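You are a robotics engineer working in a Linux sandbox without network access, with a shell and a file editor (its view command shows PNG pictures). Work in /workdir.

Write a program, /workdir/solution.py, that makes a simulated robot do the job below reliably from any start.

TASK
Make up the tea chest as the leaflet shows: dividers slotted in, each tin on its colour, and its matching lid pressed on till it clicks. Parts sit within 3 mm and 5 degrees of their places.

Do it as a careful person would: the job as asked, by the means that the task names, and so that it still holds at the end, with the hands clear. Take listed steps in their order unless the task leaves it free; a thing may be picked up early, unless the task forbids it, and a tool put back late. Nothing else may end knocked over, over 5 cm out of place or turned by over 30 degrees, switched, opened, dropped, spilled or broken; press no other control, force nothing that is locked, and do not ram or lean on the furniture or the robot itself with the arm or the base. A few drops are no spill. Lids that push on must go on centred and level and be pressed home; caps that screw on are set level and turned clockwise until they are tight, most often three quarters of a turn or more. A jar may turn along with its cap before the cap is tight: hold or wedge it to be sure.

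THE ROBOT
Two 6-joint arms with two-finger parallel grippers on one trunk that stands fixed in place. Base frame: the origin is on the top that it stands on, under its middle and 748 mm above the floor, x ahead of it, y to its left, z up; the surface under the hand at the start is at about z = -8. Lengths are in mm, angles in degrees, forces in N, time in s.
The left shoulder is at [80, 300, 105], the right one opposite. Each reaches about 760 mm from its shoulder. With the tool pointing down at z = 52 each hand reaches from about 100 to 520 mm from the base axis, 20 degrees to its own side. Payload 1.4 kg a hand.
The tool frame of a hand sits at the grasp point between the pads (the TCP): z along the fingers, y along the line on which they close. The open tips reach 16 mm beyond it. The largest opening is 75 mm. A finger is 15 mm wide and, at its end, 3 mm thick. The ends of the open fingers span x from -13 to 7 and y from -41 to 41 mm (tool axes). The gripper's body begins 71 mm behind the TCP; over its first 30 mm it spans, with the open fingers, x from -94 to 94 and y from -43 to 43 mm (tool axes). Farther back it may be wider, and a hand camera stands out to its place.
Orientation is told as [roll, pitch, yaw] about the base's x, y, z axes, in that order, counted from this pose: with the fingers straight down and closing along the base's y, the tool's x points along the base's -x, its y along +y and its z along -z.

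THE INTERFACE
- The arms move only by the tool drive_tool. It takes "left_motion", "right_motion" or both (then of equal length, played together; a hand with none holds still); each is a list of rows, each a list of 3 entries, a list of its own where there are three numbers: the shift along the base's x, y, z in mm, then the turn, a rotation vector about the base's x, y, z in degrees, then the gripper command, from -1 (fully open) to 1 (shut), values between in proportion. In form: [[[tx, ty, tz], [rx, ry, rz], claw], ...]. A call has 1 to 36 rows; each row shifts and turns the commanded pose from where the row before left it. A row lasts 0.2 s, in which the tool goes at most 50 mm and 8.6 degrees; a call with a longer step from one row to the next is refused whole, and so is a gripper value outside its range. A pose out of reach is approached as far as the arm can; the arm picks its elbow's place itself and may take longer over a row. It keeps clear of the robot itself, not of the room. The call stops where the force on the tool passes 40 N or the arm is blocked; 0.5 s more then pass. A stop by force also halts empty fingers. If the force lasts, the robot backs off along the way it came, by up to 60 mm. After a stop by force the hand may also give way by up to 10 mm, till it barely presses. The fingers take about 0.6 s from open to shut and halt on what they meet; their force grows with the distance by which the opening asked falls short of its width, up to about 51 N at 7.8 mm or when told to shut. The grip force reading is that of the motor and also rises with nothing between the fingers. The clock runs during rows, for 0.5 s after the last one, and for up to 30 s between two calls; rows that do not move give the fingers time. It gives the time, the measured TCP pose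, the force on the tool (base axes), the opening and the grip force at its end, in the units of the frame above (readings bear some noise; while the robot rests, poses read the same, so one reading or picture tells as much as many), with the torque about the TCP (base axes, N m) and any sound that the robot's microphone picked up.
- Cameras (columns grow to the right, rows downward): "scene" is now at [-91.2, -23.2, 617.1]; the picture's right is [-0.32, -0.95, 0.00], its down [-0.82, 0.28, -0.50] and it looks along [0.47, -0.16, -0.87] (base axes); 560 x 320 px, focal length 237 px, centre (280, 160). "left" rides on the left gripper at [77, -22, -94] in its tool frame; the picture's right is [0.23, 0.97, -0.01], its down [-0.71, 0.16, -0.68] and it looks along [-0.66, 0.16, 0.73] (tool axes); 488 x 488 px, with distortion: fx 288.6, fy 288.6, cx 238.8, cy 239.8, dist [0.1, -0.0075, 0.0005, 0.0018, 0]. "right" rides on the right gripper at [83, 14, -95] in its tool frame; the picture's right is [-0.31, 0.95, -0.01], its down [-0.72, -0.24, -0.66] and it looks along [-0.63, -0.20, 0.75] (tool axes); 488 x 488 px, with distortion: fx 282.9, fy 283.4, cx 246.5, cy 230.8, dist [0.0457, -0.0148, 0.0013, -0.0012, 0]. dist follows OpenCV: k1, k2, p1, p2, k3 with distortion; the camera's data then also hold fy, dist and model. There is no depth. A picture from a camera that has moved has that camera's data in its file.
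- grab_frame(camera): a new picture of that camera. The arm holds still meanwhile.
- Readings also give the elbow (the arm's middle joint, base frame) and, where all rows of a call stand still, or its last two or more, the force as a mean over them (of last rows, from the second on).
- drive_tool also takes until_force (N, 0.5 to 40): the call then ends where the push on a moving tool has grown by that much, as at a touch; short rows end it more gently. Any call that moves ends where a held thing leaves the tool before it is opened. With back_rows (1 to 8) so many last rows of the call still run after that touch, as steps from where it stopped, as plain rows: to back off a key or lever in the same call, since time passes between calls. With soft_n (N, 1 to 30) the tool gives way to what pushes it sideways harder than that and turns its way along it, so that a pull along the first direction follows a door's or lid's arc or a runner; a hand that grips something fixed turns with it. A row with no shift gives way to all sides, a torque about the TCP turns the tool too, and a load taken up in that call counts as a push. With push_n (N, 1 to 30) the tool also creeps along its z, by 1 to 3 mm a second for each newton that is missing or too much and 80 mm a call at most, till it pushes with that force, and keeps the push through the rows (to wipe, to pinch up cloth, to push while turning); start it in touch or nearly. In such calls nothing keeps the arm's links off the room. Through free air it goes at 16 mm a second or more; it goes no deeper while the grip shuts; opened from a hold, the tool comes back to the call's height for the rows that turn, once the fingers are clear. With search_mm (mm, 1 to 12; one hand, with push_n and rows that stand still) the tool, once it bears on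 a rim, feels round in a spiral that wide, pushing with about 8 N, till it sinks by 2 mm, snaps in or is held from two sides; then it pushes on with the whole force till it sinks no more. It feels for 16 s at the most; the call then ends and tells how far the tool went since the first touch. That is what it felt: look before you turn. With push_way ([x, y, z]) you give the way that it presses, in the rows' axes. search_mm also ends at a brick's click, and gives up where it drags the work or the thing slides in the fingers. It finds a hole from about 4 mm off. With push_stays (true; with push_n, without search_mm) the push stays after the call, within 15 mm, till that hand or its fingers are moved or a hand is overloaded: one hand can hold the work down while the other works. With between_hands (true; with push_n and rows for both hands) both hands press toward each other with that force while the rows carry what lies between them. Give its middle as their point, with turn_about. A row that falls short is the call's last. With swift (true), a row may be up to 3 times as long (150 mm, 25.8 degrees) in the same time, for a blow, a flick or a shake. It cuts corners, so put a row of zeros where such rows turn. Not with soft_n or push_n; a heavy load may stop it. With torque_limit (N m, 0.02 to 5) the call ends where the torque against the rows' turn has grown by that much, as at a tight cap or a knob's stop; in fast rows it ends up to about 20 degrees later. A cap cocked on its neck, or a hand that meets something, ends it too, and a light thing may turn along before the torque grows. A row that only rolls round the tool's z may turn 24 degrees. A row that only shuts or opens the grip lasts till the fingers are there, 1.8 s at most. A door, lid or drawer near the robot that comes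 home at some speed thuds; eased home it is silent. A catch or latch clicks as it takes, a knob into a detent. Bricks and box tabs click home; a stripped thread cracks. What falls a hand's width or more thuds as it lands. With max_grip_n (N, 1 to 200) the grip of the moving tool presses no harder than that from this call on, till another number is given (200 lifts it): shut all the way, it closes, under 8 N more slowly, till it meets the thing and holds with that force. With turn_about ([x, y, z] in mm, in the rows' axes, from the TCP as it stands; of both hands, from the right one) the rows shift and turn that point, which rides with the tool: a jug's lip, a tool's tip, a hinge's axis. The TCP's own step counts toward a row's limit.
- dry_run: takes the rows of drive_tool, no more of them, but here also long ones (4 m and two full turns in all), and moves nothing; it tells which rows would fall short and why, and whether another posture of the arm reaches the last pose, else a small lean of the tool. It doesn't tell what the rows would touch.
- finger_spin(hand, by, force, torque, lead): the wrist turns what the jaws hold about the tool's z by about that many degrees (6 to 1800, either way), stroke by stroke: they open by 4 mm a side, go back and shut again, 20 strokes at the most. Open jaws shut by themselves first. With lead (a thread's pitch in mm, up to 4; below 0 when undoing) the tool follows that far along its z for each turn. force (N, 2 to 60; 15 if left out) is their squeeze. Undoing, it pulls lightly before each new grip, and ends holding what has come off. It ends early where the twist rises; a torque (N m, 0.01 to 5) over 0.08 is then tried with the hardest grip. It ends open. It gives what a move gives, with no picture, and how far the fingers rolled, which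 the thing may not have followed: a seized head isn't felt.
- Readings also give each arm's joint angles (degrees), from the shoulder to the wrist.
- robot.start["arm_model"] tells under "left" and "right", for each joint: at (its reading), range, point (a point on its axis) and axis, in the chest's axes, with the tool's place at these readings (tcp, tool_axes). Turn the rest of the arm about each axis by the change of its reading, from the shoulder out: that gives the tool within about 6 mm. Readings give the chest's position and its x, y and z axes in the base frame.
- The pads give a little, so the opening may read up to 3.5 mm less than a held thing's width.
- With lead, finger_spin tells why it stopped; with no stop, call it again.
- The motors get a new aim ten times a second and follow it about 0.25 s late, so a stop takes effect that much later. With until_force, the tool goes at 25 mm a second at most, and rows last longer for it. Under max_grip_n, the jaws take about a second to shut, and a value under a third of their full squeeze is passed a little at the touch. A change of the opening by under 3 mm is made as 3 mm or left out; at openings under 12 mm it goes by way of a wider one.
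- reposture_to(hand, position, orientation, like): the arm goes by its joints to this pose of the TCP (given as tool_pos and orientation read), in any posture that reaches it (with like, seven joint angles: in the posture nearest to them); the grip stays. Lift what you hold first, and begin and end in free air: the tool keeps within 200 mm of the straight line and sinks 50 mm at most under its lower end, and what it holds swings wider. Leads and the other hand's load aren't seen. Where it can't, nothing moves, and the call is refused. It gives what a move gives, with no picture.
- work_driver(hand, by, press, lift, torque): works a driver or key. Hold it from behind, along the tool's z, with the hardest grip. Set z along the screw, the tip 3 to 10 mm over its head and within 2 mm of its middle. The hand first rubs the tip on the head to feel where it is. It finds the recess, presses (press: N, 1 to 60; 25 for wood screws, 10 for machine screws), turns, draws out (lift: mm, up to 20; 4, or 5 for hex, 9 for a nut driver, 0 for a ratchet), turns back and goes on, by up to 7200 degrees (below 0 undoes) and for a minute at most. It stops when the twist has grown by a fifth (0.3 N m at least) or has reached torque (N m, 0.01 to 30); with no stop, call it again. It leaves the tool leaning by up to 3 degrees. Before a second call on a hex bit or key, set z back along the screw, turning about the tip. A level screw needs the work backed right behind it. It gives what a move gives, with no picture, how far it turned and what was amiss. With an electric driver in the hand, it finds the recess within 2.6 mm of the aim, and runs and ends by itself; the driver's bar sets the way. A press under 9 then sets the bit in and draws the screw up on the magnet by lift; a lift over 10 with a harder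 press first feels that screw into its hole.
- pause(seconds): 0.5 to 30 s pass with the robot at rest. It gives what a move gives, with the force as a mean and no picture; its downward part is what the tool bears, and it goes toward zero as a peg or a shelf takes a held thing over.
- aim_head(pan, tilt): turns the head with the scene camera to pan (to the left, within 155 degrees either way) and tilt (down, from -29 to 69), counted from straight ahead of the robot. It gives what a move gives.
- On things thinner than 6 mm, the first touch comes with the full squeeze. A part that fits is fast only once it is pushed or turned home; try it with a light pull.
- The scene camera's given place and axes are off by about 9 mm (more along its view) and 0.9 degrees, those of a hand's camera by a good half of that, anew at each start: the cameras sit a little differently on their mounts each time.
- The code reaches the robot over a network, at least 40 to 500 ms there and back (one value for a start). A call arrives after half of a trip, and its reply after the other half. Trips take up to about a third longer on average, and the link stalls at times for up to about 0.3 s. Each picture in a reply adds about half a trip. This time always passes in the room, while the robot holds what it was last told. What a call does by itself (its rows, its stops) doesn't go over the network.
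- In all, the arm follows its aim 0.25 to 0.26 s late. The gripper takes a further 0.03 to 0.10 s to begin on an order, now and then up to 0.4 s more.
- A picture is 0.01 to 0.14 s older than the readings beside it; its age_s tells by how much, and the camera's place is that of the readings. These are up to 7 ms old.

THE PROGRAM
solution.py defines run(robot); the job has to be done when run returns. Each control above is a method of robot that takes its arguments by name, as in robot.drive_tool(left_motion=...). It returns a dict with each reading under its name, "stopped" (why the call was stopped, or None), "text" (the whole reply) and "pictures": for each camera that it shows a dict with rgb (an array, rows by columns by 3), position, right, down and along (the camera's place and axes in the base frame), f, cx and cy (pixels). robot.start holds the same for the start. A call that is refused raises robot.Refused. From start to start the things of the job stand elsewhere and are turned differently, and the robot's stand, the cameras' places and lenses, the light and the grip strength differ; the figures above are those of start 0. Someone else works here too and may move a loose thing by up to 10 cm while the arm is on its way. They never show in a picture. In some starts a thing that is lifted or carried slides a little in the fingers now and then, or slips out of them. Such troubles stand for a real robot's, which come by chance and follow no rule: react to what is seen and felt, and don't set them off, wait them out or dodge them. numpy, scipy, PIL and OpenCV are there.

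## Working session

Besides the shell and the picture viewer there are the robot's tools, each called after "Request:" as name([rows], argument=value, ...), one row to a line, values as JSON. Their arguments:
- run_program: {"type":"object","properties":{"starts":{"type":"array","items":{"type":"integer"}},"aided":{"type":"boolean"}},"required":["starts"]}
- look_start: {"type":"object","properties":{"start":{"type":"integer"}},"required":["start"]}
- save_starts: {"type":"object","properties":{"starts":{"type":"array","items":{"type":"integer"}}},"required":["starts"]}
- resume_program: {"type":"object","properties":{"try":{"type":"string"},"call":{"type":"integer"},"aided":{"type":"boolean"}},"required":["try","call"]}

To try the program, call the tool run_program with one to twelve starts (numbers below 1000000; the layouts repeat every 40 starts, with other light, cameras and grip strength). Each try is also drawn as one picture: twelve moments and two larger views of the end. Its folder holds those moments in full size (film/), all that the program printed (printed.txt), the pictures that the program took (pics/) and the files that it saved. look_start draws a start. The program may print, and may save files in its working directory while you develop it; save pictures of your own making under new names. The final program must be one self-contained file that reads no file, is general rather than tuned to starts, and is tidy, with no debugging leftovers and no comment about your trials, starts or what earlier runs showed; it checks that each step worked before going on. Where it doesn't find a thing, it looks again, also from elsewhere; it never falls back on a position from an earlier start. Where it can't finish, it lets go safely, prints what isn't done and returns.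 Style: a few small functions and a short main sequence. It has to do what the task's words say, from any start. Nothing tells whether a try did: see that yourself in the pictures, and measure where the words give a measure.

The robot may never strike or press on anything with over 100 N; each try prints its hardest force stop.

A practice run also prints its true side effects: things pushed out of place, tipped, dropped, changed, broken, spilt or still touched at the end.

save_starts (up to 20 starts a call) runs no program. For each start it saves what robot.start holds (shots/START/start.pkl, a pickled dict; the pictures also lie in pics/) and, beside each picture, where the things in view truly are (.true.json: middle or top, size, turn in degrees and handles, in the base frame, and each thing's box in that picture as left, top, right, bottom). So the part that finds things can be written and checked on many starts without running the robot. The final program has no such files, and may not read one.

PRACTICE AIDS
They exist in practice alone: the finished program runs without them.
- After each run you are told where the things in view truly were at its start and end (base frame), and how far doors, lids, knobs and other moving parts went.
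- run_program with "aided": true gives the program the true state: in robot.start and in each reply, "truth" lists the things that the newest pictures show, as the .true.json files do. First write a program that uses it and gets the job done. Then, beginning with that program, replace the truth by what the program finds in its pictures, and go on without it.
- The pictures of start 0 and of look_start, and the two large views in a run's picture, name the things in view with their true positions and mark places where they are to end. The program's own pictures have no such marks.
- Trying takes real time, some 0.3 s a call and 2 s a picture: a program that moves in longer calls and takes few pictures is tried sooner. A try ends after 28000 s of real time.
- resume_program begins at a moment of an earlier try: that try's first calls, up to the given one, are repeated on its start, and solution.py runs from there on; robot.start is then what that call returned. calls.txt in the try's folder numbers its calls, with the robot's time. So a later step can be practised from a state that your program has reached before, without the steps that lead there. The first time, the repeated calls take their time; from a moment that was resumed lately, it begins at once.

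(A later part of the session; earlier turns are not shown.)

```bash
        goal = sight_seat(bench, arm, seat, view, held.solids()).pose @ frame(shift) @ spin
        tool = goal @ undo(arm.held.pose)
        before = arm.motors
        arm.settle(raised(tool, height), 0.45, 1.8, 2.0 if seat.kind in ROUND else 0.3, arm.held.pose[:3, 3])
        if np.abs(arm.motors - before).max() < 0.3 * DEGREE:
            break
    return tool


def height_over(arm, tool):
    return (arm.tool @ arm.held.pose - tool @ arm.held.pose)[2, 3]


def slot_divider(bench, arm, seat, spin):
    entry = RIM * Thing.scale
    for along in (0.0, 1.0, -1.0, 2.0, -2.0):
        tool = line_up(bench, arm, seat, spin, entry + 4, np.array([along, 0, 0]))
        arm.sink(height_over(arm, tool) - entry + 7)
        if height_over(arm, tool) < entry - 3.5:
            break
        arm.slide(raised(tool, entry + 6), 0.0)
    else:
        raise Setback("it does not go into its slots")
    arm.slide(tool, 0.0)
    for force in (3, 8, 15):
        if height_over(arm, tool) > 0.8:
            arm.press(force, PAD)


def stand_tin(bench, arm, seat, spin):
    tool = line_up(bench, arm, seat, spin, DIVIDER_HEIGHT * Thing.scale + 8)
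    arm.slide(raised(tool, 4))
    tool = line_up(bench, arm, seat, spin, 3.0)
    arm.sink(height_over(arm, tool) + 2.5)


def press_lid(bench, arm, seat, spin):
    entry = (TIN_HEIGHT - LID_SEAT) * Thing.scale
    tool = line_up(bench, arm, seat, spin, entry + 3.5)
    arm.clicked = False
    arm.sink(height_over(arm, tool) - entry + 5)
    for force in (8, 16, 24, 30):
        if not arm.clicked:
            arm.press(force, arm.held.middle)


def put_in(bench, arm, seat):
    goal, grip = seat.goal(bench.chest), undo(arm.held.pose)
    spin = best_spin(arm, goal, grip, bench.obstacles()) @ arm.held.pose
    bench.travel(arm, arm.joints_for(raised(goal.pose @ spin @ grip, ENTRY[seat.kind] + 28)))
    arm.slide(raised(goal.pose @ spin @ grip, ENTRY[seat.kind] + 15))
    {"tin": stand_tin, "lid": press_lid}.get(seat.kind, slot_divider)(bench, arm, seat, spin)
    seat.thing = let_go(arm)


def fill(bench, seat):
    around = bench.chest.middle
    for _ in range(8):
        try:
            if seat not in stock(bench):
                take_stock(bench, around, 130.0, 8)
            thing = stock(bench)[seat]
            around = thing.middle
            arm, grip, stopover = plan(bench, thing, seat)
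            pick_up(bench, arm, thing, grip)
            if not stopover:
                return put_in(bench, arm, seat)
            set_down(bench, arm, stopover)
        except Setback as setback:
            print(seat.name, setback)
            arm = bench.busy
            if arm.held and arm.opening > 1.5:
                raise
            arm.held = None
            arm.set_jaws(arm.opening + 10)
            arm.slide(raised(arm.tool, 40))


def run(robot):
    bench = Bench(robot)
    calibrate(bench)
    take_stock(bench, bench.chest.at([-50, 0, 0]), np.array([260.0, 540.0]), 24)
    for seat in bench.seats:
        fill(bench, seat)
    bench.park(bench.busy)
E
python - <<'E'
s=open('dbg.py').read()
a=s.index("@wrap(Arm,'look')");b=s.index("_run=run")
s=s[:a].replace("s6_room","s8_job")+'''BENCH=[None]
def nm(t): return (COLOURS[t.misfits.argmin()]+' ' if t.kind in ROUND else '')+t.kind
def tw(o): return np.r_[o[:3],o[3:]/DEGREE].round(1)
def ds(t): return f'{nm(t)} {t.middle.round()} ln{lean(t.pose)/DEGREE:.0f} s{t.score:.2f}'+(f' m{t.misfits.min():.1f}' if t.misfits.min()>1 else '')
@wrap(Arm,'look')
def _look(f,s,**k):
    v=f(s,**k);v.n=NP[0];LOG.append(('look',NP[0],s.hand,dict(pose=v.pose,q=s.q,motors=s.motors,tool=s.tool,opening=s.opening,grey=s.grey,scale=Thing.scale,mount=s.mount,chest=BENCH[0].chest.pose,parts=[(t.kind,t.pose,t.score,t.misfits) for t in BENCH[0].parts()],nloose=len(BENCH[0].loose))));return v
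@wrap(Thing,'fitted')
def _fitted(f,s,v,*a,**k):
    r=f(s,v,*a,**k);LOG.append(('fit',getattr(v,'n',0),s.kind,s.pose,r.pose,r.score))
    if VERB[0]: say('   fit',s.kind,f'{r.score:.2f}',tw(offset(s.pose,r.pose)))
    return r
VERB=[0]
@wrap(None,'adjust')
def _adj(f,s,si):
    r=f(s,si);say('calib scale',round(Thing.scale,4),s.chest.pose[:3,3],len(si),'rms',np.sqrt((r[-6*len(si):].reshape(-1,6)**2).mean(0))*[.7,.7,.7,.2,.2,.2],*[a.bias/DEGREE for a in s.arms])
@wrap(Bench,'__init__')
def _in(f,s,r): BENCH[0]=s;f(s,r)
@wrap(None,'scan')
def _scan(f,b,arm,*a):
    v=VERB[0];VERB[0]=0;r=f(b,arm,*a);VERB[0]=v;say('scan',arm.hand,len(b.loose),len(stock(b)));LOG.append(('scan',NP[0],[(t.kind,t.pose,t.score,t.misfits) for t in b.loose]));return r
@wrap(None,'take_stock')
def _ts(f,b,*a):
    f(b,*a);say('STOCK',[ds(t) for t in b.loose],'MISSING',[s.name for s in b.seats if not s.thing and s not in stock(b)]);VERB[0]=1
@wrap(None,'plan')
def _plan(f,b,t,seat,*a):
    t0=time.process_time();r=f(b,t,seat,*a);g=r[1];say('PLAN',seat.name,ds(t),r[0].hand,'tilt',round(np.arctan2(g[0,2],-g[2,2])/DEGREE),'x',round(move(g,PAD)[0]),'via',r[2] and ds(r[2]),f'{time.process_time()-t0:.1f}s');return r
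@wrap(Arm,'settle')
def _settle(f,s,tool,*a):
    n=s.robot.n;f(s,tool,*a);p=frame(a[3]) if len(a)>3 else np.eye(4);say('  settle',s.robot.n-n,tw(offset(s.tool@p,tool@p)))
def moved(name):
    @wrap(Arm,name)
    def _m(f,s,*a):
        T=s.tool;f(s,*a);say('  '+name,np.round(a[0],1),tw(offset(T,s.tool)),'open',s.opening,*(['F',LOG[-2][-1]] if name=='press' else []))
for n_ in('sink','press','set_jaws'): moved(n_)
@wrap(None,'height_over')
def _ho(f,arm,tool):
    r=f(arm,tool);say('  over',tw(offset(tool@arm.held.pose,arm.tool@arm.held.pose)));return r
@wrap(None,'put_in')
def _pi(f,b,arm,seat):
    f(b,arm,seat)
    if seat.thing: say('DONE',seat.name,b.chest.local(seat.thing.pose[:3,3])-seat.position,'calls',arm.robot.n)
@wrap(Setback,'__init__')
def _sb(f,s,*a): f(s,*a);say('SETBACK',*a)
'''+s[b:]
s=s.replace("traceback.format_exc()[-1500:]","[f'{x.name}:{x.lineno}' for x in traceback.extract_tb(e.__traceback__) if x.name[0] not in '_<'],repr(e)").replace("except Exception:","except Exception as e:")
s=s.replace("LOG.append(('truth',r['truth']))","LOG.append(('truth',r['truth'],NP[0]))")
open('dbg.py','w').write(s)
E
../build.sh s[1-9]_*.py dbg.py
cat > t_scan.py <<'E'
from dev import *
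from s8_job import *
import sys,time
class R: pass
def nm(t): return (COLOURS[t.misfits.argmin()]+' ' if t.kind in ROUND else '')+t.kind
for s in (6,9,30):
    r=R();r.start=pickle.load(open(f'../shots/{s}/start.pkl','rb'));b=Bench(r);b.seats=leaflet_steps([0,4,2,7,5,6,3,1]);run=f'011_start{s}';t0=time.time();N=[]
    for n in range(95,106):
        v=load_view(run,n);b.chest.pose=v.info['chest'];a=R();a.look=lambda:v;g=scan(b,a);N.append((len(b.loose),len(stock(b)),len(g)))
    print(s,N,time.time()-t0,[x.name for x in b.seats if x not in stock(b)],'extra',[(nm(t),t.middle.round(),round(t.score,2)) for t in b.loose if t not in stock(b).values()])
    for seat,t in stock(b).items():
        t0=time.time()
        try: arm,g,st=plan(b,t,seat);print('  ',seat.name,t.middle.round(),round(lean(t.pose)/DEGREE),round(t.score,2),arm.hand,round(np.arctan2(g[0,2],-g[2,2])/DEGREE),st and (st.middle.round(),round(lean(st.pose))),round(time.time()-t0,1))
        except Setback as e: print('  ',seat.name,t.middle.round(),e)
        b.loose.remove(t);seat.thing=seat.goal(b.chest)
E
python t_scan.py
```

```text
1520 ../solution.py
6 [(5, 5, 4), (6, 6, 14), (8, 8, 19), (8, 8, 4), (8, 8, 3), (8, 8, 14), (9, 9, 17), (13, 13, 15), (15, 15, 2), (16, 16, 0), (16, 16, 1)] 13.035173654556274 ['long divider', 'purple tin', 'green tin', 'white lid'] extra []Traceback (most recent call last):
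  File "/workdir/src/t_scan.py", line 13, in <module>
    try: arm,g,st=plan(b,t,seat);print('  ',seat.name,t.middle.round(),round(lean(t.pose)/DEGREE),round(t.score,2),arm.hand,round(np.arctan2(g[0,2],-g[2,2])/DEGREE),st and (st.middle.round(),round(lean(st.pose))),round(time.time()-t0,1))
                  ~~~~^^^^^^^^^^
  File "/workdir/src/s7_plan.py", line 94, in plan
    costs = [grip_costs(bench, place, obstacles) for place in places]
             ~~~~~~~~~~^^^^^^^^^^^^^^^^^^^^^^^^^
  File "/workdir/src/s7_plan.py", line 52, in grip_costs
    return np.array([pose_costs(arm, tools, thing.width, obstacles).min(1) for arm in bench.arms])
                     ~~~~~~~~~~^^^^^^^^^^^^^^^^^^^^^^^^^^^^^^^^^^^^
  File "/workdir/src/s7_plan.py", line 34, in pose_costs
    q = arm.joints_for(np.array([tools, raised(tools, 22), raised(tools, 60), backed_off(tools, 50)]))
  File "/workdir/src/s5_arm.py", line 47, in joints_for
    return inverse(self.hand, undo(self.base) @ tool)
  File "/workdir/src/s1_geo.py", line 162, in inverse
    axes = rz(-swing) @ tool[..., :3, :3]
           ~~^^^^^^^^
  File "/workdir/src/s1_geo.py", line 41, in rz
    return turn(np.multiply.outer(angle, UP))
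  File "/workdir/src/s1_geo.py", line 25, in turn
    return Rotation.from_rotvec(vector).as_matrix()
           ~~~~~~~~~~~~~~~~~~~~^^^^^^^^
  File "scipy/spatial/transform/_rotation.pyx", line 1280, in scipy.spatial.transform._rotation.Rotation.from_rotvec
ValueError: Expected `rot_vec` to have shape (3,) or (N, 3), got (4, 34, 2, 3)
```

```bash
cd /workdir; ls; ls src; wc -l src/*.py; cat build.sh
```

```text
__pycache__
build.sh
old
pics
runs
shots
solution.py
src
start0
tools
dbg.py
dev.py
fake.py
plot.py
s1_geo.py
s2_vis.py
s3_parts.py
s4_find.py
s5_arm.py
s6_room.py
s7_plan.py
s8_job.py
t.py
t_bundle.py
t_cal.py
t_find.py
t_scan.py
x1.py
x2.py
   86 src/dbg.py
   34 src/dev.py
    7 src/fake.py
   16 src/plot.py
  216 src/s1_geo.py
  192 src/s2_vis.py
  116 src/s3_parts.py
  200 src/s4_find.py
  182 src/s5_arm.py
  247 src/s6_room.py
  109 src/s7_plan.py
  180 src/s8_job.py
    3 src/t.py
   24 src/t_bundle.py
   27 src/t_cal.py
   16 src/t_find.py
   15 src/t_scan.py
   16 src/x1.py
    8 src/x2.py
 1694 total
#!/bin/bash
# usage: build.sh files...   (in src)
cd /workdir/src; cat "$@" | grep -v '#DEV$' > ../solution.py; python -m py_compile ../solution.py && wc -l ../solution.py
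```

```bash
cd /workdir/src; cat s1_geo.py s2_vis.py s3_parts.py
```

```text
"""Makes up the tea chest: slots the dividers in, sets each tin on its colour and presses its lid on.

The head camera finds the parts. The hand cameras fit edge models of the chest and of the parts to their pictures,
which calibrates the arms and guides every grasp and every insertion. Lengths are in mm, angles in radians."""
import itertools

import cv2
import numpy as np
from scipy.optimize import least_squares, linear_sum_assignment
from scipy.spatial.transform import Rotation

DEGREE = np.pi / 180
UP = np.array([0.0, 0.0, 1.0])
DOWN = np.diag([-1.0, 1.0, -1.0])
RANDOM = np.random.default_rng(0)


class Setback(Exception):
    """A step did not work out; the job goes on from a fresh look."""


# ---------------------------------------------------------------- geometry

def turn(vector):
    return Rotation.from_rotvec(vector).as_matrix()


def rotvec(axes):
    return Rotation.from_matrix(axes).as_rotvec()


def rx(angle):
    return turn(np.multiply.outer(angle, [1.0, 0.0, 0.0]))


def ry(angle):
    return turn(np.multiply.outer(angle, [0.0, 1.0, 0.0]))


def rz(angle):
    return turn(np.multiply.outer(angle, UP))


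def frame(position=(0, 0, 0), axes=np.eye(3)):
    """A 4 x 4 pose, or a stack of them."""
    pose = np.zeros(np.broadcast_shapes(np.shape(position)[:-1], np.shape(axes)[:-2]) + (4, 4))
    pose[..., :3, :3], pose[..., :3, 3], pose[..., 3, 3] = axes, position, 1.0
    return pose


def move(pose, points):
    return np.asarray(points, float) @ pose[:3, :3].T + pose[:3, 3]


def undo(pose):
    return np.linalg.inv(pose)


def length(vector):
    return np.linalg.norm(vector, axis=-1)


def unit(vector):
    return vector / (length(vector)[..., None] + 1e-12)


def raised(pose, height):
    return frame(height * UP) @ pose


def nudged(pose, twist):
    """The pose shifted by twist[:3] and turned about its own origin by twist[3:]."""
    return frame(pose[:3, 3] + twist[:3], turn(twist[3:]) @ pose[:3, :3])


def offset(pose, goal):
    """The twist that nudges pose to goal."""
    return np.r_[goal[:3, 3] - pose[:3, 3], rotvec(goal[:3, :3] @ pose[:3, :3].T)]


def lean(pose):
    return np.arccos(np.clip(pose[2, 2], -1, 1))


def lattice(*ranges):
    return np.stack(np.meshgrid(*ranges), -1).reshape(-1, len(ranges)).astype(float)


def block(low, high):
    """A solid is (whether it is round about its z, its pose, its half sizes)."""
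    return False, frame(np.add(low, high) / 2), np.abs(np.subtract(high, low)) / 2


def drum(radius, low, high, x=0.0, y=0.0):
    return True, frame((x, y, (low + high) / 2)), np.array([radius, radius, (high - low) / 2])


def hidden(eye, points, solids, grow=0.0):
    """Which of the points lie behind one of the solids."""
    behind = np.zeros(len(points), bool)
    for is_round, pose, half in solids:
        half = half + grow
        start = (eye - pose[:3, 3]) @ pose[:3, :3]
        way = (points - eye) @ pose[:3, :3] + 1e-9
        enter, leave = (-np.sign(way) * half - start) / way, (np.sign(way) * half - start) / way
        if is_round:
            square = (way[:, :2] ** 2).sum(1)
            middle = -way[:, :2] @ start[:2] / square
            chord = np.sqrt(np.maximum(middle ** 2 - (start[:2] @ start[:2] - half[0] ** 2) / square, 0))
            enter[:, 0], leave[:, 0] = middle - chord, middle + chord
        behind |= np.maximum(enter.max(1), 0) < np.minimum(leave.min(1), 1)
    return behind


def distance(points, solids, far=100.0):
    """How far each point is from the nearest solid, up to far; below zero inside."""
    nearest = np.full(points.shape[:-1], far, float)
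    low, high = points.reshape(-1, 3).min(0, initial=1e9) - far, points.reshape(-1, 3).max(0, initial=-1e9) + far
    for is_round, pose, half in solids:
        extent = np.abs(pose[:3, :3]) @ half
        if (pose[:3, 3] + extent < low).any() or (pose[:3, 3] - extent > high).any():
            continue
        x, y, z = np.moveaxis(np.abs((points - pose[:3, 3]) @ pose[:3, :3]), -1, 0)
        beyond = np.array([np.hypot(x, y) - half[0], z - half[2]] if is_round else [x - half[0], y - half[1], z - half[2]])
        nearest = np.minimum(nearest, np.sqrt((np.maximum(beyond, 0) ** 2).sum(0)) + np.minimum(beyond.max(0), 0))
    return nearest


# ---------------------------------------------------------------- the robot's build

SIDE = {"left": 1.0, "right": -1.0}
UPPER_ARM, FOREARM, WRIST = 264.0, 252.24, 74.0
CRANK = np.array([44.0, 0.0, 166.3])
JOINT_LOW = np.array([-148, -88, 6, -74.2, -88, -118]) * DEGREE
JOINT_HIGH = np.array([148, 118, 161.2, 101.7, 88, 118]) * DEGREE
FULL_OPENING = 75.0
# A finger from tip to root in the tool frame: z, x of its back edge, thickness. Its front is at FINGER_FRONT.
FINGER = np.array([[16, -4.9, 3.0], [-10.4, -29.8, 7.5], [-35, -50.7, 17.5], [-50, -65, 23.7], [-66, -95, 25]])
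FINGER_FRONT = 6.3


def arm_base(hand):
    return np.array([60.0, 300.0 * SIDE[hand], 105.0])


def forward(hand, q):
    """Tool pose, joint places and joint axes for the joints (swing, shoulder, elbow, pitch, tilt, roll)."""
    swing = rz(q[..., 0])
    places = [arm_base(hand) + reach * swing[..., 0] for reach in (0.0, 20.0)]
    for joint, link_length in enumerate((UPPER_ARM, FOREARM, WRIST)):
        link = swing @ ry(q[..., 1:joint + 2].sum(-1))
        places.append(places[-1] + link[..., 2] * link_length)
    tool = link @ rx(q[..., 4]) @ rz(q[..., 5])
    axes = [swing[..., 2]] + [swing[..., 1]] * 3 + [link[..., 0], tool[..., 2]]
    return frame(places[-1] + tool @ CRANK, tool), np.stack(places + places[-1:], -2), np.stack(axes, -2)


def inverse(hand, tool):
    """The joints for a tool pose, elbow up; beyond reach the elbow comes out straight."""
    wrist = tool[..., :3, 3] - tool[..., :3, :3] @ CRANK - arm_base(hand)
    swing = np.arctan2(wrist[..., 1], wrist[..., 0])
    axes = rz(-swing) @ tool[..., :3, :3]
    pitch = np.arctan2(axes[..., 0, 2], axes[..., 2, 2]) % (2 * np.pi)
    out, up = length(wrist[..., :2]) - 20 - WRIST * np.sin(pitch), wrist[..., 2] - WRIST * np.cos(pitch)
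    elbow = np.arccos(np.clip((out ** 2 + up ** 2 - UPPER_ARM ** 2 - FOREARM ** 2) / (2 * UPPER_ARM * FOREARM), -1, 1))
    shoulder = np.arctan2(out, up) - np.arctan2(FOREARM * np.sin(elbow), UPPER_ARM + FOREARM * np.cos(elbow))
    tilt, roll = -np.arcsin(np.clip(axes[..., 1, 2], -1, 1)), np.arctan2(axes[..., 1, 0], axes[..., 1, 1])
    return np.stack([swing, shoulder, elbow, pitch - shoulder - elbow, tilt, roll], -1)


def jacobian(hand, q, point):
    """The twist of a point that rides on the tool, per turn of each joint."""
    _, places, axes = forward(hand, q)
    return np.hstack([np.cross(axes, point - places), axes]).T


def read_pose(reply, hand):
    axes = Rotation.from_euler("xyz", reply[hand + "_orientation"], degrees=True).as_matrix()
    return frame(reply[hand + "_tool_pos"], axes @ DOWN)


def read_joints(reply, hand):
    """The motor angles, sharpened by the tool position, which is given in finer steps."""
    angle, side = reply[hand + "_joint angles"], SIDE[hand]
    q = DEGREE * np.array([-side * angle[0], angle[1], angle[3] - 13.76, angle[4] + 13.76,
                           side * (90 - angle[5]), -side * angle[6]])
    point = forward(hand, q)[0][:3, 3]
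    lever = jacobian(hand, q, point)[:3]
    return q + lever.T @ np.linalg.solve(lever @ lever.T + 170.0 ** 2 * np.eye(3), reply[hand + "_tool_pos"] - point)


def finger_balls(opening):
    """Balls (x, y, z, radius) in the tool frame that stand for the fingers."""
    balls = []
    for z, count in ((14.4, 3), (8, 3), (0, 4), (-10, 4), (-22, 4), (-35, 4), (-50, 4)):
        back, thickness = (np.interp(-z, -FINGER[:, 0], FINGER[:, column]) for column in (1, 2))
        balls += [(x, side * (opening + thickness) / 2, z, thickness / 2) for side in (1, -1)
                  for x in np.linspace(back + thickness / 2, FINGER_FRONT - thickness / 2, count)]
    return np.array(balls)


def hand_balls(opening, camera):
    """Balls for the rest of the hand: finger carriages, body, camera and its bracket."""
    balls = [(x, side * (opening / 2 + 14), -71, 10) for x in (-3, -30, -58, -85) for side in (1, -1)]
    balls += [(x, y, -86, 16) for x in (-14, -44, -76) for y in (-34, 0, 34)]
    balls += [(-44, 0, z, 33) for z in (-110, -140, -170)]
    return np.array(balls + [(*camera, 20), (45, camera[1] / 2, -106, 12), (10, 0, -112, 12)])


def link_balls(hand, q):
    """Balls for the arm's links in the base frame, as centres and radii."""
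    _, places, axes = forward(hand, q)
    centres = [places[..., joint, :] + share * (places[..., joint + 1, :] - places[..., joint, :])
               for joint in (1, 2) for share in np.linspace(0, 1, 7)]
    centres += [places[..., 4, :] - reach * axes[..., 4, :] for reach in (0, 45)]
    return np.stack(centres, -2), np.array([45, 36, 33, 33, 36, 48, 55, 75, 70, 60, 50, 42, 42, 45, 42, 40])
from s1_geo import *  #DEV


# ---------------------------------------------------------------- pictures and edge models

class View:
    """A picture without lens distortion, with the pose of its camera and a mask of the usable pixels."""

    def __init__(self, picture):
        self.focal = np.array([picture["f"], picture.get("fy", picture["f"])])
        self.centre = np.array([picture["cx"], picture["cy"]]) - 0.5
        lens = np.array([[self.focal[0], 0, self.centre[0]], [0, self.focal[1], self.centre[1]], [0, 0, 1]])
        rows, columns = picture["rgb"].shape[:2]
        u, v = cv2.initUndistortRectifyMap(lens, np.array(picture.get("dist", np.zeros(5)), float), None, lens,
                                           (columns, rows), cv2.CV_32FC1)
        self.rgb = cv2.remap(np.float32(picture["rgb"]) / 255, u, v, cv2.INTER_CUBIC,
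                             borderMode=cv2.BORDER_REPLICATE).clip(0, 1)
        self.lab = cv2.GaussianBlur(cv2.cvtColor(self.rgb, cv2.COLOR_RGB2Lab), (0, 0), 0.6)
        self.usable = np.float32((u > 2) & (v > 2) & (u < columns - 3) & (v < rows - 3))
        axes = np.array([picture["right"], picture["down"], picture["along"]]).T
        self.pose = frame(picture["position"], turn(rotvec(axes)))

    @property
    def eye(self):
        return self.pose[:3, 3]

    def project(self, points):
        local = (points - self.eye) @ self.pose[:3, :3]
        return local[..., :2] / np.maximum(local[..., 2:], 1.0) * self.focal + self.centre

    def shows(self, points):
        return sample(self.usable, self.project(points)) > 0.99

    def hull(self, points):
        """A mask of the pixels that the convex hull of the points covers."""
        corners = cv2.convexHull(np.int32(self.project(points).clip(-9999, 9999).round()))
        return cv2.fillConvexPoly(np.zeros(self.usable.shape, np.uint8), corners, 1)

    def mask_solids(self, solids):
        pixels = lattice(np.arange(0, self.usable.shape[1], 4), np.arange(0, self.usable.shape[0], 4)) + 1.5
        far = move(self.pose, 900 * np.c_[(pixels - self.centre) / self.focal, np.ones(len(pixels))])
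        covered = np.uint8(hidden(self.eye, far, solids)).reshape(-1, (self.usable.shape[1] + 3) // 4)
        self.usable *= 1 - cv2.resize(covered, self.usable.shape[::-1], interpolation=cv2.INTER_NEAREST)

    def mask_balls(self, centres, radii):
        for pixel, depth, radius in zip(self.project(centres), (centres - self.eye) @ self.pose[:3, 2], radii):
            if depth > radius:
                stretch = np.hypot(1, length((pixel - self.centre) / self.focal))
                cv2.circle(self.usable, tuple(map(int, pixel)), int(radius * stretch * self.focal[0] / depth) + 1, 0.0, -1)

    def mask_own_hand(self, tool, opening):
        sections = [[(x, opening / 2 + y, z) for x in (back, FINGER_FRONT) for y in (0, thickness)]
                    for z, back, thickness in np.vstack([FINGER, [-85, -95, 27]])]
        parts = [np.array(a + b) * [1, side, 1] for a, b in zip(sections, sections[1:]) for side in (1, -1)]
        parts.append(np.array(list(itertools.product((-95, 6), (-55, 55), (-66, -140)))))
        covered = np.max([self.hull(move(tool, part)) for part in parts], 0)
        self.usable *= 1 - cv2.dilate(covered, np.ones((7, 7), np.uint8))


def sample(image, pixels):
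    """Bilinear values of the image at pixels[..., (column, row)]; zero outside."""
    flat = np.float32(np.clip(pixels, -9, 9999)).reshape(-1, 2)
    padded = np.resize(flat, (len(flat) // 1024 + 1, 1024, 2))
    values = cv2.remap(image, padded, None, cv2.INTER_LINEAR).reshape((-1,) + image.shape[2:])
    return values[:len(flat)].reshape(np.shape(pixels)[:-1] + image.shape[2:])


def line(start, end, step=2.0, sign=0):
    """Edge samples are rows of point, tangent and sign: 1 or -1 if it is brighter or darker on its right, else 0."""
    start, way = np.array(start, float), np.subtract(end, start)
    count = max(1, int(length(way) / step))
    return np.hstack([start + np.outer((np.arange(count) + 0.5) / count, way), np.tile([*unit(way), sign], (count, 1))])


def loop(corners, step=2.0, sign=0):
    return np.vstack([line(a, b, step, sign) for a, b in zip(corners, np.roll(corners, -1, 0))])


def oblong(half_x, half_y, z, step=3.0, x=0.0, sign=0):
    return loop([(x + a * half_x, b * half_y, z) for a, b in ((1, 1), (-1, 1), (-1, -1), (1, -1))], step, sign)


def ring(centre, radius, count=56, sign=0):
    angle = np.arange(count) * 2 * np.pi / count
    cos, sin, zero = np.cos(angle), np.sin(angle), np.zeros(count)
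    return np.c_[centre + radius * np.c_[cos, sin, zero], -sin, cos, zero, zero + sign]


def flanks(eye, radius, low, high):
    """The two straight edges that a cylinder about z shows to the eye."""
    bearing, spread = np.arctan2(eye[1], eye[0]), np.arccos(radius / max(length(eye[:2]), radius))
    return np.vstack([line(rz(a) @ [radius, 0, low], rz(a) @ [radius, 0, high]) for a in (bearing + spread, bearing - spread)])


def carried(pose, edges):
    return np.hstack([move(pose, edges[:, :3]), edges[:, 3:6] @ pose[:3, :3].T, edges[:, 6:]])


def finger_edges(opening):
    """The outline of both fingers as their camera sees it, in the tool frame."""
    path = np.array([[-50.7, 2.2, -35], [-29.6, 1, -10], [-4.9, -0.3, 16], [6.3, -0.3, 16],
                     [6.3, 2.9, 15.6], [6.3, 7.5, -10.4], [6.6, 23.7, -50]]) + [0, opening / 2, 0]
    return np.vstack([line(a * [1, side, 1], b * [1, side, 1]) for side in (1, -1) for a, b in zip(path, path[1:])])


def edge_normals(view, edges):
    along = unit(view.project(edges[:, :3] + 0.1 * edges[:, 3:6]) - view.project(edges[:, :3]))
    return np.c_[-along[:, 1], along[:, 0]]


def edge_peaks(view, edges, reach):
    """Looks across each edge sample, half a pixel at a time: places and strengths of the colour steps."""
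    normal = edge_normals(view, edges)[:, None]
    steps = np.arange(-2 * reach - 2, 2 * reach + 3) / 2
    across = view.project(edges[:, :3])[:, None] + steps[:, None] * normal
    profile = sum(sample(view.lab, across + normal[..., ::-1] * [k, -k]) for k in (-1.2, 0.0, 1.2)) / 3
    change = profile[:, 2:] - profile[:, :-2]
    slope = length(change) * (change[..., 0] * edges[:, 6:] >= 0)
    before, here, after = slope[:, :-2], slope[:, 1:-1], slope[:, 2:]
    usable = sample(view.usable, across[:, 2:-2]) > 0.99
    strength = here ** 2 / (here ** 2 + 2.0 ** 2) * ((here > before) & (here >= after) & usable)
    place = steps[2:-2] + np.clip(0.25 * (after - before) / np.maximum(2 * here - before - after, 1e-6), -0.25, 0.25)
    return place, strength, usable


def edge_shifts(view, edges, pivot):
    """How far each edge sample moves across itself, in pixels, for a twist about the pivot."""
    points, normal = edges[:, :3], edge_normals(view, edges)
    moved = view.project(points[:, None] + 0.1 * np.eye(3)) - view.project(points)[:, None]
    shift = (moved * normal[:, None]).sum(2) / 0.1
    return np.hstack([shift, np.cross(points - pivot, shift)])


def best_guess(view, edges, shifts, state, extent):
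    """Searches about the state, this many standard deviations wide, for the best match of all edges at once."""
    spread = extent * length(shifts)
    reach = int(np.clip(3 * np.percentile(spread, 80), 5, 70))
    _, strength, usable = edge_peaks(view, edges, reach)
    guesses = RANDOM.normal(size=(2500, len(state))) * np.linspace(0, 1.4, 2500)[:, None] ** 0.6 * extent
    for width in np.geomspace(np.clip(np.median(spread) / 3, 1.0, 5.0), 0.9, 6):
        kernel = np.exp(-0.5 * (np.arange(-int(5 * width), int(5 * width) + 1) / 2 / width) ** 2)
        padded = np.pad(strength ** (2 * width), ((0, 0), (len(kernel) // 2,) * 2))
        table = np.max([k * padded[:, i:i + strength.shape[1]] for i, k in enumerate(kernel)], 0)
        table = np.pad((table - table.mean(1, keepdims=True)) * usable, ((0, 0), (1, 1)))
        cells = np.clip(2 * (guesses @ shifts.T + reach) + 1.5, 0, table.shape[1] - 1).astype(int)
        score = table[np.arange(len(edges)), cells].mean(1) - 0.004 * ((state + guesses) ** 2).sum(1)
        best = guesses[np.argsort(-score)[:40]]
        blur = np.linalg.cholesky(undo(shifts.T @ shifts / len(edges) / (0.6 * width) ** 2 + 3 * np.eye(len(state))))
        guesses = np.vstack([best, np.repeat(best, 25, 0) + RANDOM.normal(size=(1000, len(state))) @ blur.T])
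    return state + best[0]


def refine(view, outline, pose, doubt, state):
    """Draws the model's edges to the nearest ones in the picture; gives the state and the share of edges found."""
    for width in (1.8, 1.3, 1.0, 0.8, 0.7):
        now = nudged(pose, doubt @ state)
        edges = outline(now)
        edges = edges[view.shows(edges[:, :3])]
        if len(edges) < 12:
            return state, 0.0
        place, strength, _ = edge_peaks(view, edges, int(2.5 * width) + 1)
        pull = strength * np.exp(-0.5 * (place / width) ** 2)
        error, weight = place[np.arange(len(edges)), pull.argmax(1)], pull.max(1)
        shifts = edge_shifts(view, edges, now[:3, 3]) @ doubt
        weighted = shifts.T * weight / width ** 2
        state = state + np.linalg.solve(weighted @ shifts + np.eye(len(state)), weighted @ error - state)
    return state, weight.mean() - 0.002 * state @ state


def fit(view, outline, pose, doubt, rounds=3, enough=0.75):
    """Moves a model till its edges lie on those in the picture; gives its pose and the share of edges found.

    outline(pose) gives the visible edge samples. The columns of doubt are twists of one standard deviation."""
    best, share = np.zeros(doubt.shape[1]), 0.0
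    for attempt in range(rounds):
        state = best * (attempt % 4 != 3)
        now = nudged(pose, doubt @ state)
        edges = outline(now)
        edges = edges[(np.abs(view.project(edges[:, :3]) - view.centre) < view.centre + 20).all(1)]
        if len(edges) < 12 or (attempt > 1 and share > enough):
            break
        edges = edges[::len(edges) // 350 + 1]
        state = best_guess(view, edges, edge_shifts(view, edges, now[:3, 3]) @ doubt, state, (1.0, 0.4, 0.7, 1.3)[attempt % 4])
        best, share = max((best, share), refine(view, outline, pose, doubt, state), key=lambda result: result[1])
    return nudged(pose, doubt @ best), share


def doubt_of(shift, degrees, lever=np.zeros(3), axes=np.eye(3)):
    """Twists for unknown shifts along the axes and turns about them; lever leads from the pivot to the model."""
    twists = np.kron(np.eye(2), axes)
    twists[:3, 3:] = np.cross(axes.T, lever).T
    return twists * np.r_[np.ones(3) * shift, np.ones(3) * degrees * DEGREE]
from s2_vis import *  #DEV


# ---------------------------------------------------------------- the kit
# Sizes are nominal; Thing.scale holds the measured size of this kit. The chest's frame lies in the middle of its
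# floor, x to the back and y to the left. A part's frame lies in the middle of its foot, x along a divider.

PITCH, INNER_X, INNER_Y, WALL, RIM = 57.0, 54.9, 111.9, 7.05, 31.8
BOARD, TABLE, BOARD_X, BOARD_HALF = -6.0, -16.2, -54.0, (156.0, 368.0)
DIVIDER_HALF, DIVIDER_HEIGHT, DIVIDER_THICK = {"long": 110.6, "short": 53.6}, 37.8, 4.7
TIN_RADIUS, TIN_BODY, TIN_HEIGHT, NECK_RADIUS, MOUTH_RADIUS = 20.7, 47.4, 56.6, 19.9, 18.6
LID_RADIUS, LID_HEIGHT, LID_SEAT = 22.4, 12.4, 47.4
CELLS = [(x * PITCH, y * PITCH) for x in (0.5, -0.5) for y in (-1.5, -0.5, 0.5, 1.5)]
DOTS = [np.array([x + 5.12, y, 0.0]) for x, y in CELLS]
RACK_FEET = [(-111, side * 79) for side in (1, -1)] + [(-159, y + side * 31) for y in (-138, 0, 138) for side in (1, -1)]


def chest_shape():
    outer_x, outer_y = INNER_X + WALL, INNER_Y + WALL
    solids = [block((-INNER_X, -INNER_Y, BOARD), (INNER_X, INNER_Y, 0))]
    edges = [oblong(INNER_X, INNER_Y, 0, sign=-1), oblong(INNER_X, INNER_Y, RIM), oblong(outer_x, outer_y, RIM),
             oblong(outer_x, outer_y, BOARD, 6.0, sign=1)]
    edges += [ring(dot, 12.18, 24) for dot in DOTS]
    for side in (1, -1):
        solids += [block((side * INNER_X, -outer_y, BOARD), (side * outer_x, outer_y, RIM)),
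                   block((-outer_x, side * INNER_Y, BOARD), (outer_x, side * outer_y, RIM)),
                   block((-6.8, side * (INNER_Y - 4.8), 0), (6.8, side * (INNER_Y + 1), RIM + 0.2))]
        solids += [block((side * (INNER_X - 4.8), y - 6.8, 0), (side * (INNER_X + 1), y + 6.8, RIM + 0.2))
                   for y in (-PITCH, 0, PITCH)]
        edges += [line((side * outer_x, y, BOARD), (side * outer_x, y, RIM)) for y in (outer_y, -outer_y)]
    return solids, np.vstack(edges)


def divider_shape(kind):
    end, top, half = DIVIDER_HALF[kind], DIVIDER_HEIGHT, DIVIDER_THICK / 2
    notch = [(-4.3, 0), (-2.8, 4), (-2.8, top / 2), (2.8, top / 2), (2.8, 4), (4.3, 0)]
    cuts, cut_side = ((-PITCH, 0, PITCH), top) if kind == "long" else ((0,), 0.0)
    face = [(-end, top), (-end, 0)] + [(cut + x, z) for cut in cuts for x, z in notch] + [(end, 0), (end, top)]
    face = [(x, abs(cut_side - z)) for x, z in face]
    edges = [loop([(x, y, z) for x, z in face]) for y in (half, -half)]
    edges += [line((x, -half, z), (x, half, z), 1.0) for x, z in face if abs(cut_side - z) != 4]
    limits = [-end] + [cut + side * 2.8 for cut in cuts for side in (-1, 1)] + [end]
    solids = [block((a, -half, 0), (b, half, top)) for a, b in zip(limits[::2], limits[1::2])]
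    return solids + [block((-end, -half, top - cut_side), (end, half, top / 2))], np.vstack(edges)


def tin_shape():
    edges = [ring(0 * UP, TIN_RADIUS), ring(TIN_BODY * UP, NECK_RADIUS + 0.3), ring(TIN_HEIGHT * UP, MOUTH_RADIUS, 80, 1)]
    return [drum(TIN_RADIUS, 0, TIN_BODY), drum(NECK_RADIUS, 0, TIN_HEIGHT)], np.vstack(edges)


def lid_shape():
    return [drum(LID_RADIUS, 0, LID_HEIGHT)], np.vstack([ring(z * UP, LID_RADIUS, 72) for z in (0, LID_HEIGHT)])


SHAPES = {"chest": chest_shape(), "long": divider_shape("long"), "short": divider_shape("short"),
          "tin": tin_shape(), "lid": lid_shape()}
ROUND = {"tin": (TIN_RADIUS, 0, TIN_BODY), "lid": (LID_RADIUS, 0, LID_HEIGHT)}
HEIGHT = {"chest": RIM, "long": DIVIDER_HEIGHT, "short": DIVIDER_HEIGHT, "tin": TIN_HEIGHT, "lid": LID_HEIGHT}


class Thing:
    """The chest or one of its parts, with its pose in the base frame."""
    scale = 1.0

    def __init__(self, kind, pose, score=0.0, misfits=np.zeros(8)):
        self.kind, self.pose, self.score, self.misfits = kind, pose, score, misfits

    @property
    def height(self):
        return HEIGHT[self.kind] * self.scale

    @property
    def width(self):
        return (2 * ROUND[self.kind][0] if self.kind in ROUND else DIVIDER_THICK) * self.scale

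    @property
    def middle(self):
        return move(self.pose, UP * self.height / 2)

    def at(self, points):
        return move(self.pose, np.multiply(points, self.scale))

    def local(self, points):
        return move(undo(self.pose), points) / self.scale

    def solids(self, shape=None):
        return [(is_round, self.pose @ frame(pose[:3, 3] * self.scale, pose[:3, :3]), half * self.scale)
                for is_round, pose, half in shape or SHAPES[self.kind][0]]

    def cloud(self):
        return self.at(SHAPES[self.kind][1][::3, :3])

    def edges(self, eye, screens=()):
        """The edge samples that show from the eye, past the thing itself and the screening solids."""
        solids, edges = SHAPES[self.kind]
        local_eye = self.local(eye)
        if self.kind in ROUND:
            edges = np.vstack([edges, flanks(local_eye, *ROUND[self.kind])])
        edges = edges[~hidden(local_eye, edges[:, :3], solids, -0.1)]
        edges = carried(self.pose, np.c_[edges[:, :3] * self.scale, edges[:, 3:]])
        return edges[~hidden(eye, edges[:, :3], screens, 0.3)]

    def posed(self, pose):
        return Thing(self.kind, pose, self.score, self.misfits)

    def fitted(self, view, doubt, screens=(), rounds=3):
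        """A copy of the thing where the picture shows it, scored by the share of its edges that were found."""
        pose, share = fit(view, lambda guess: self.posed(guess).edges(view.eye, screens), self.pose, doubt, rounds)
        found = self.posed(pose)
        found.score = share
        return found


def solids_of(things):
    return [solid for thing in things for solid in thing.solids()]
```

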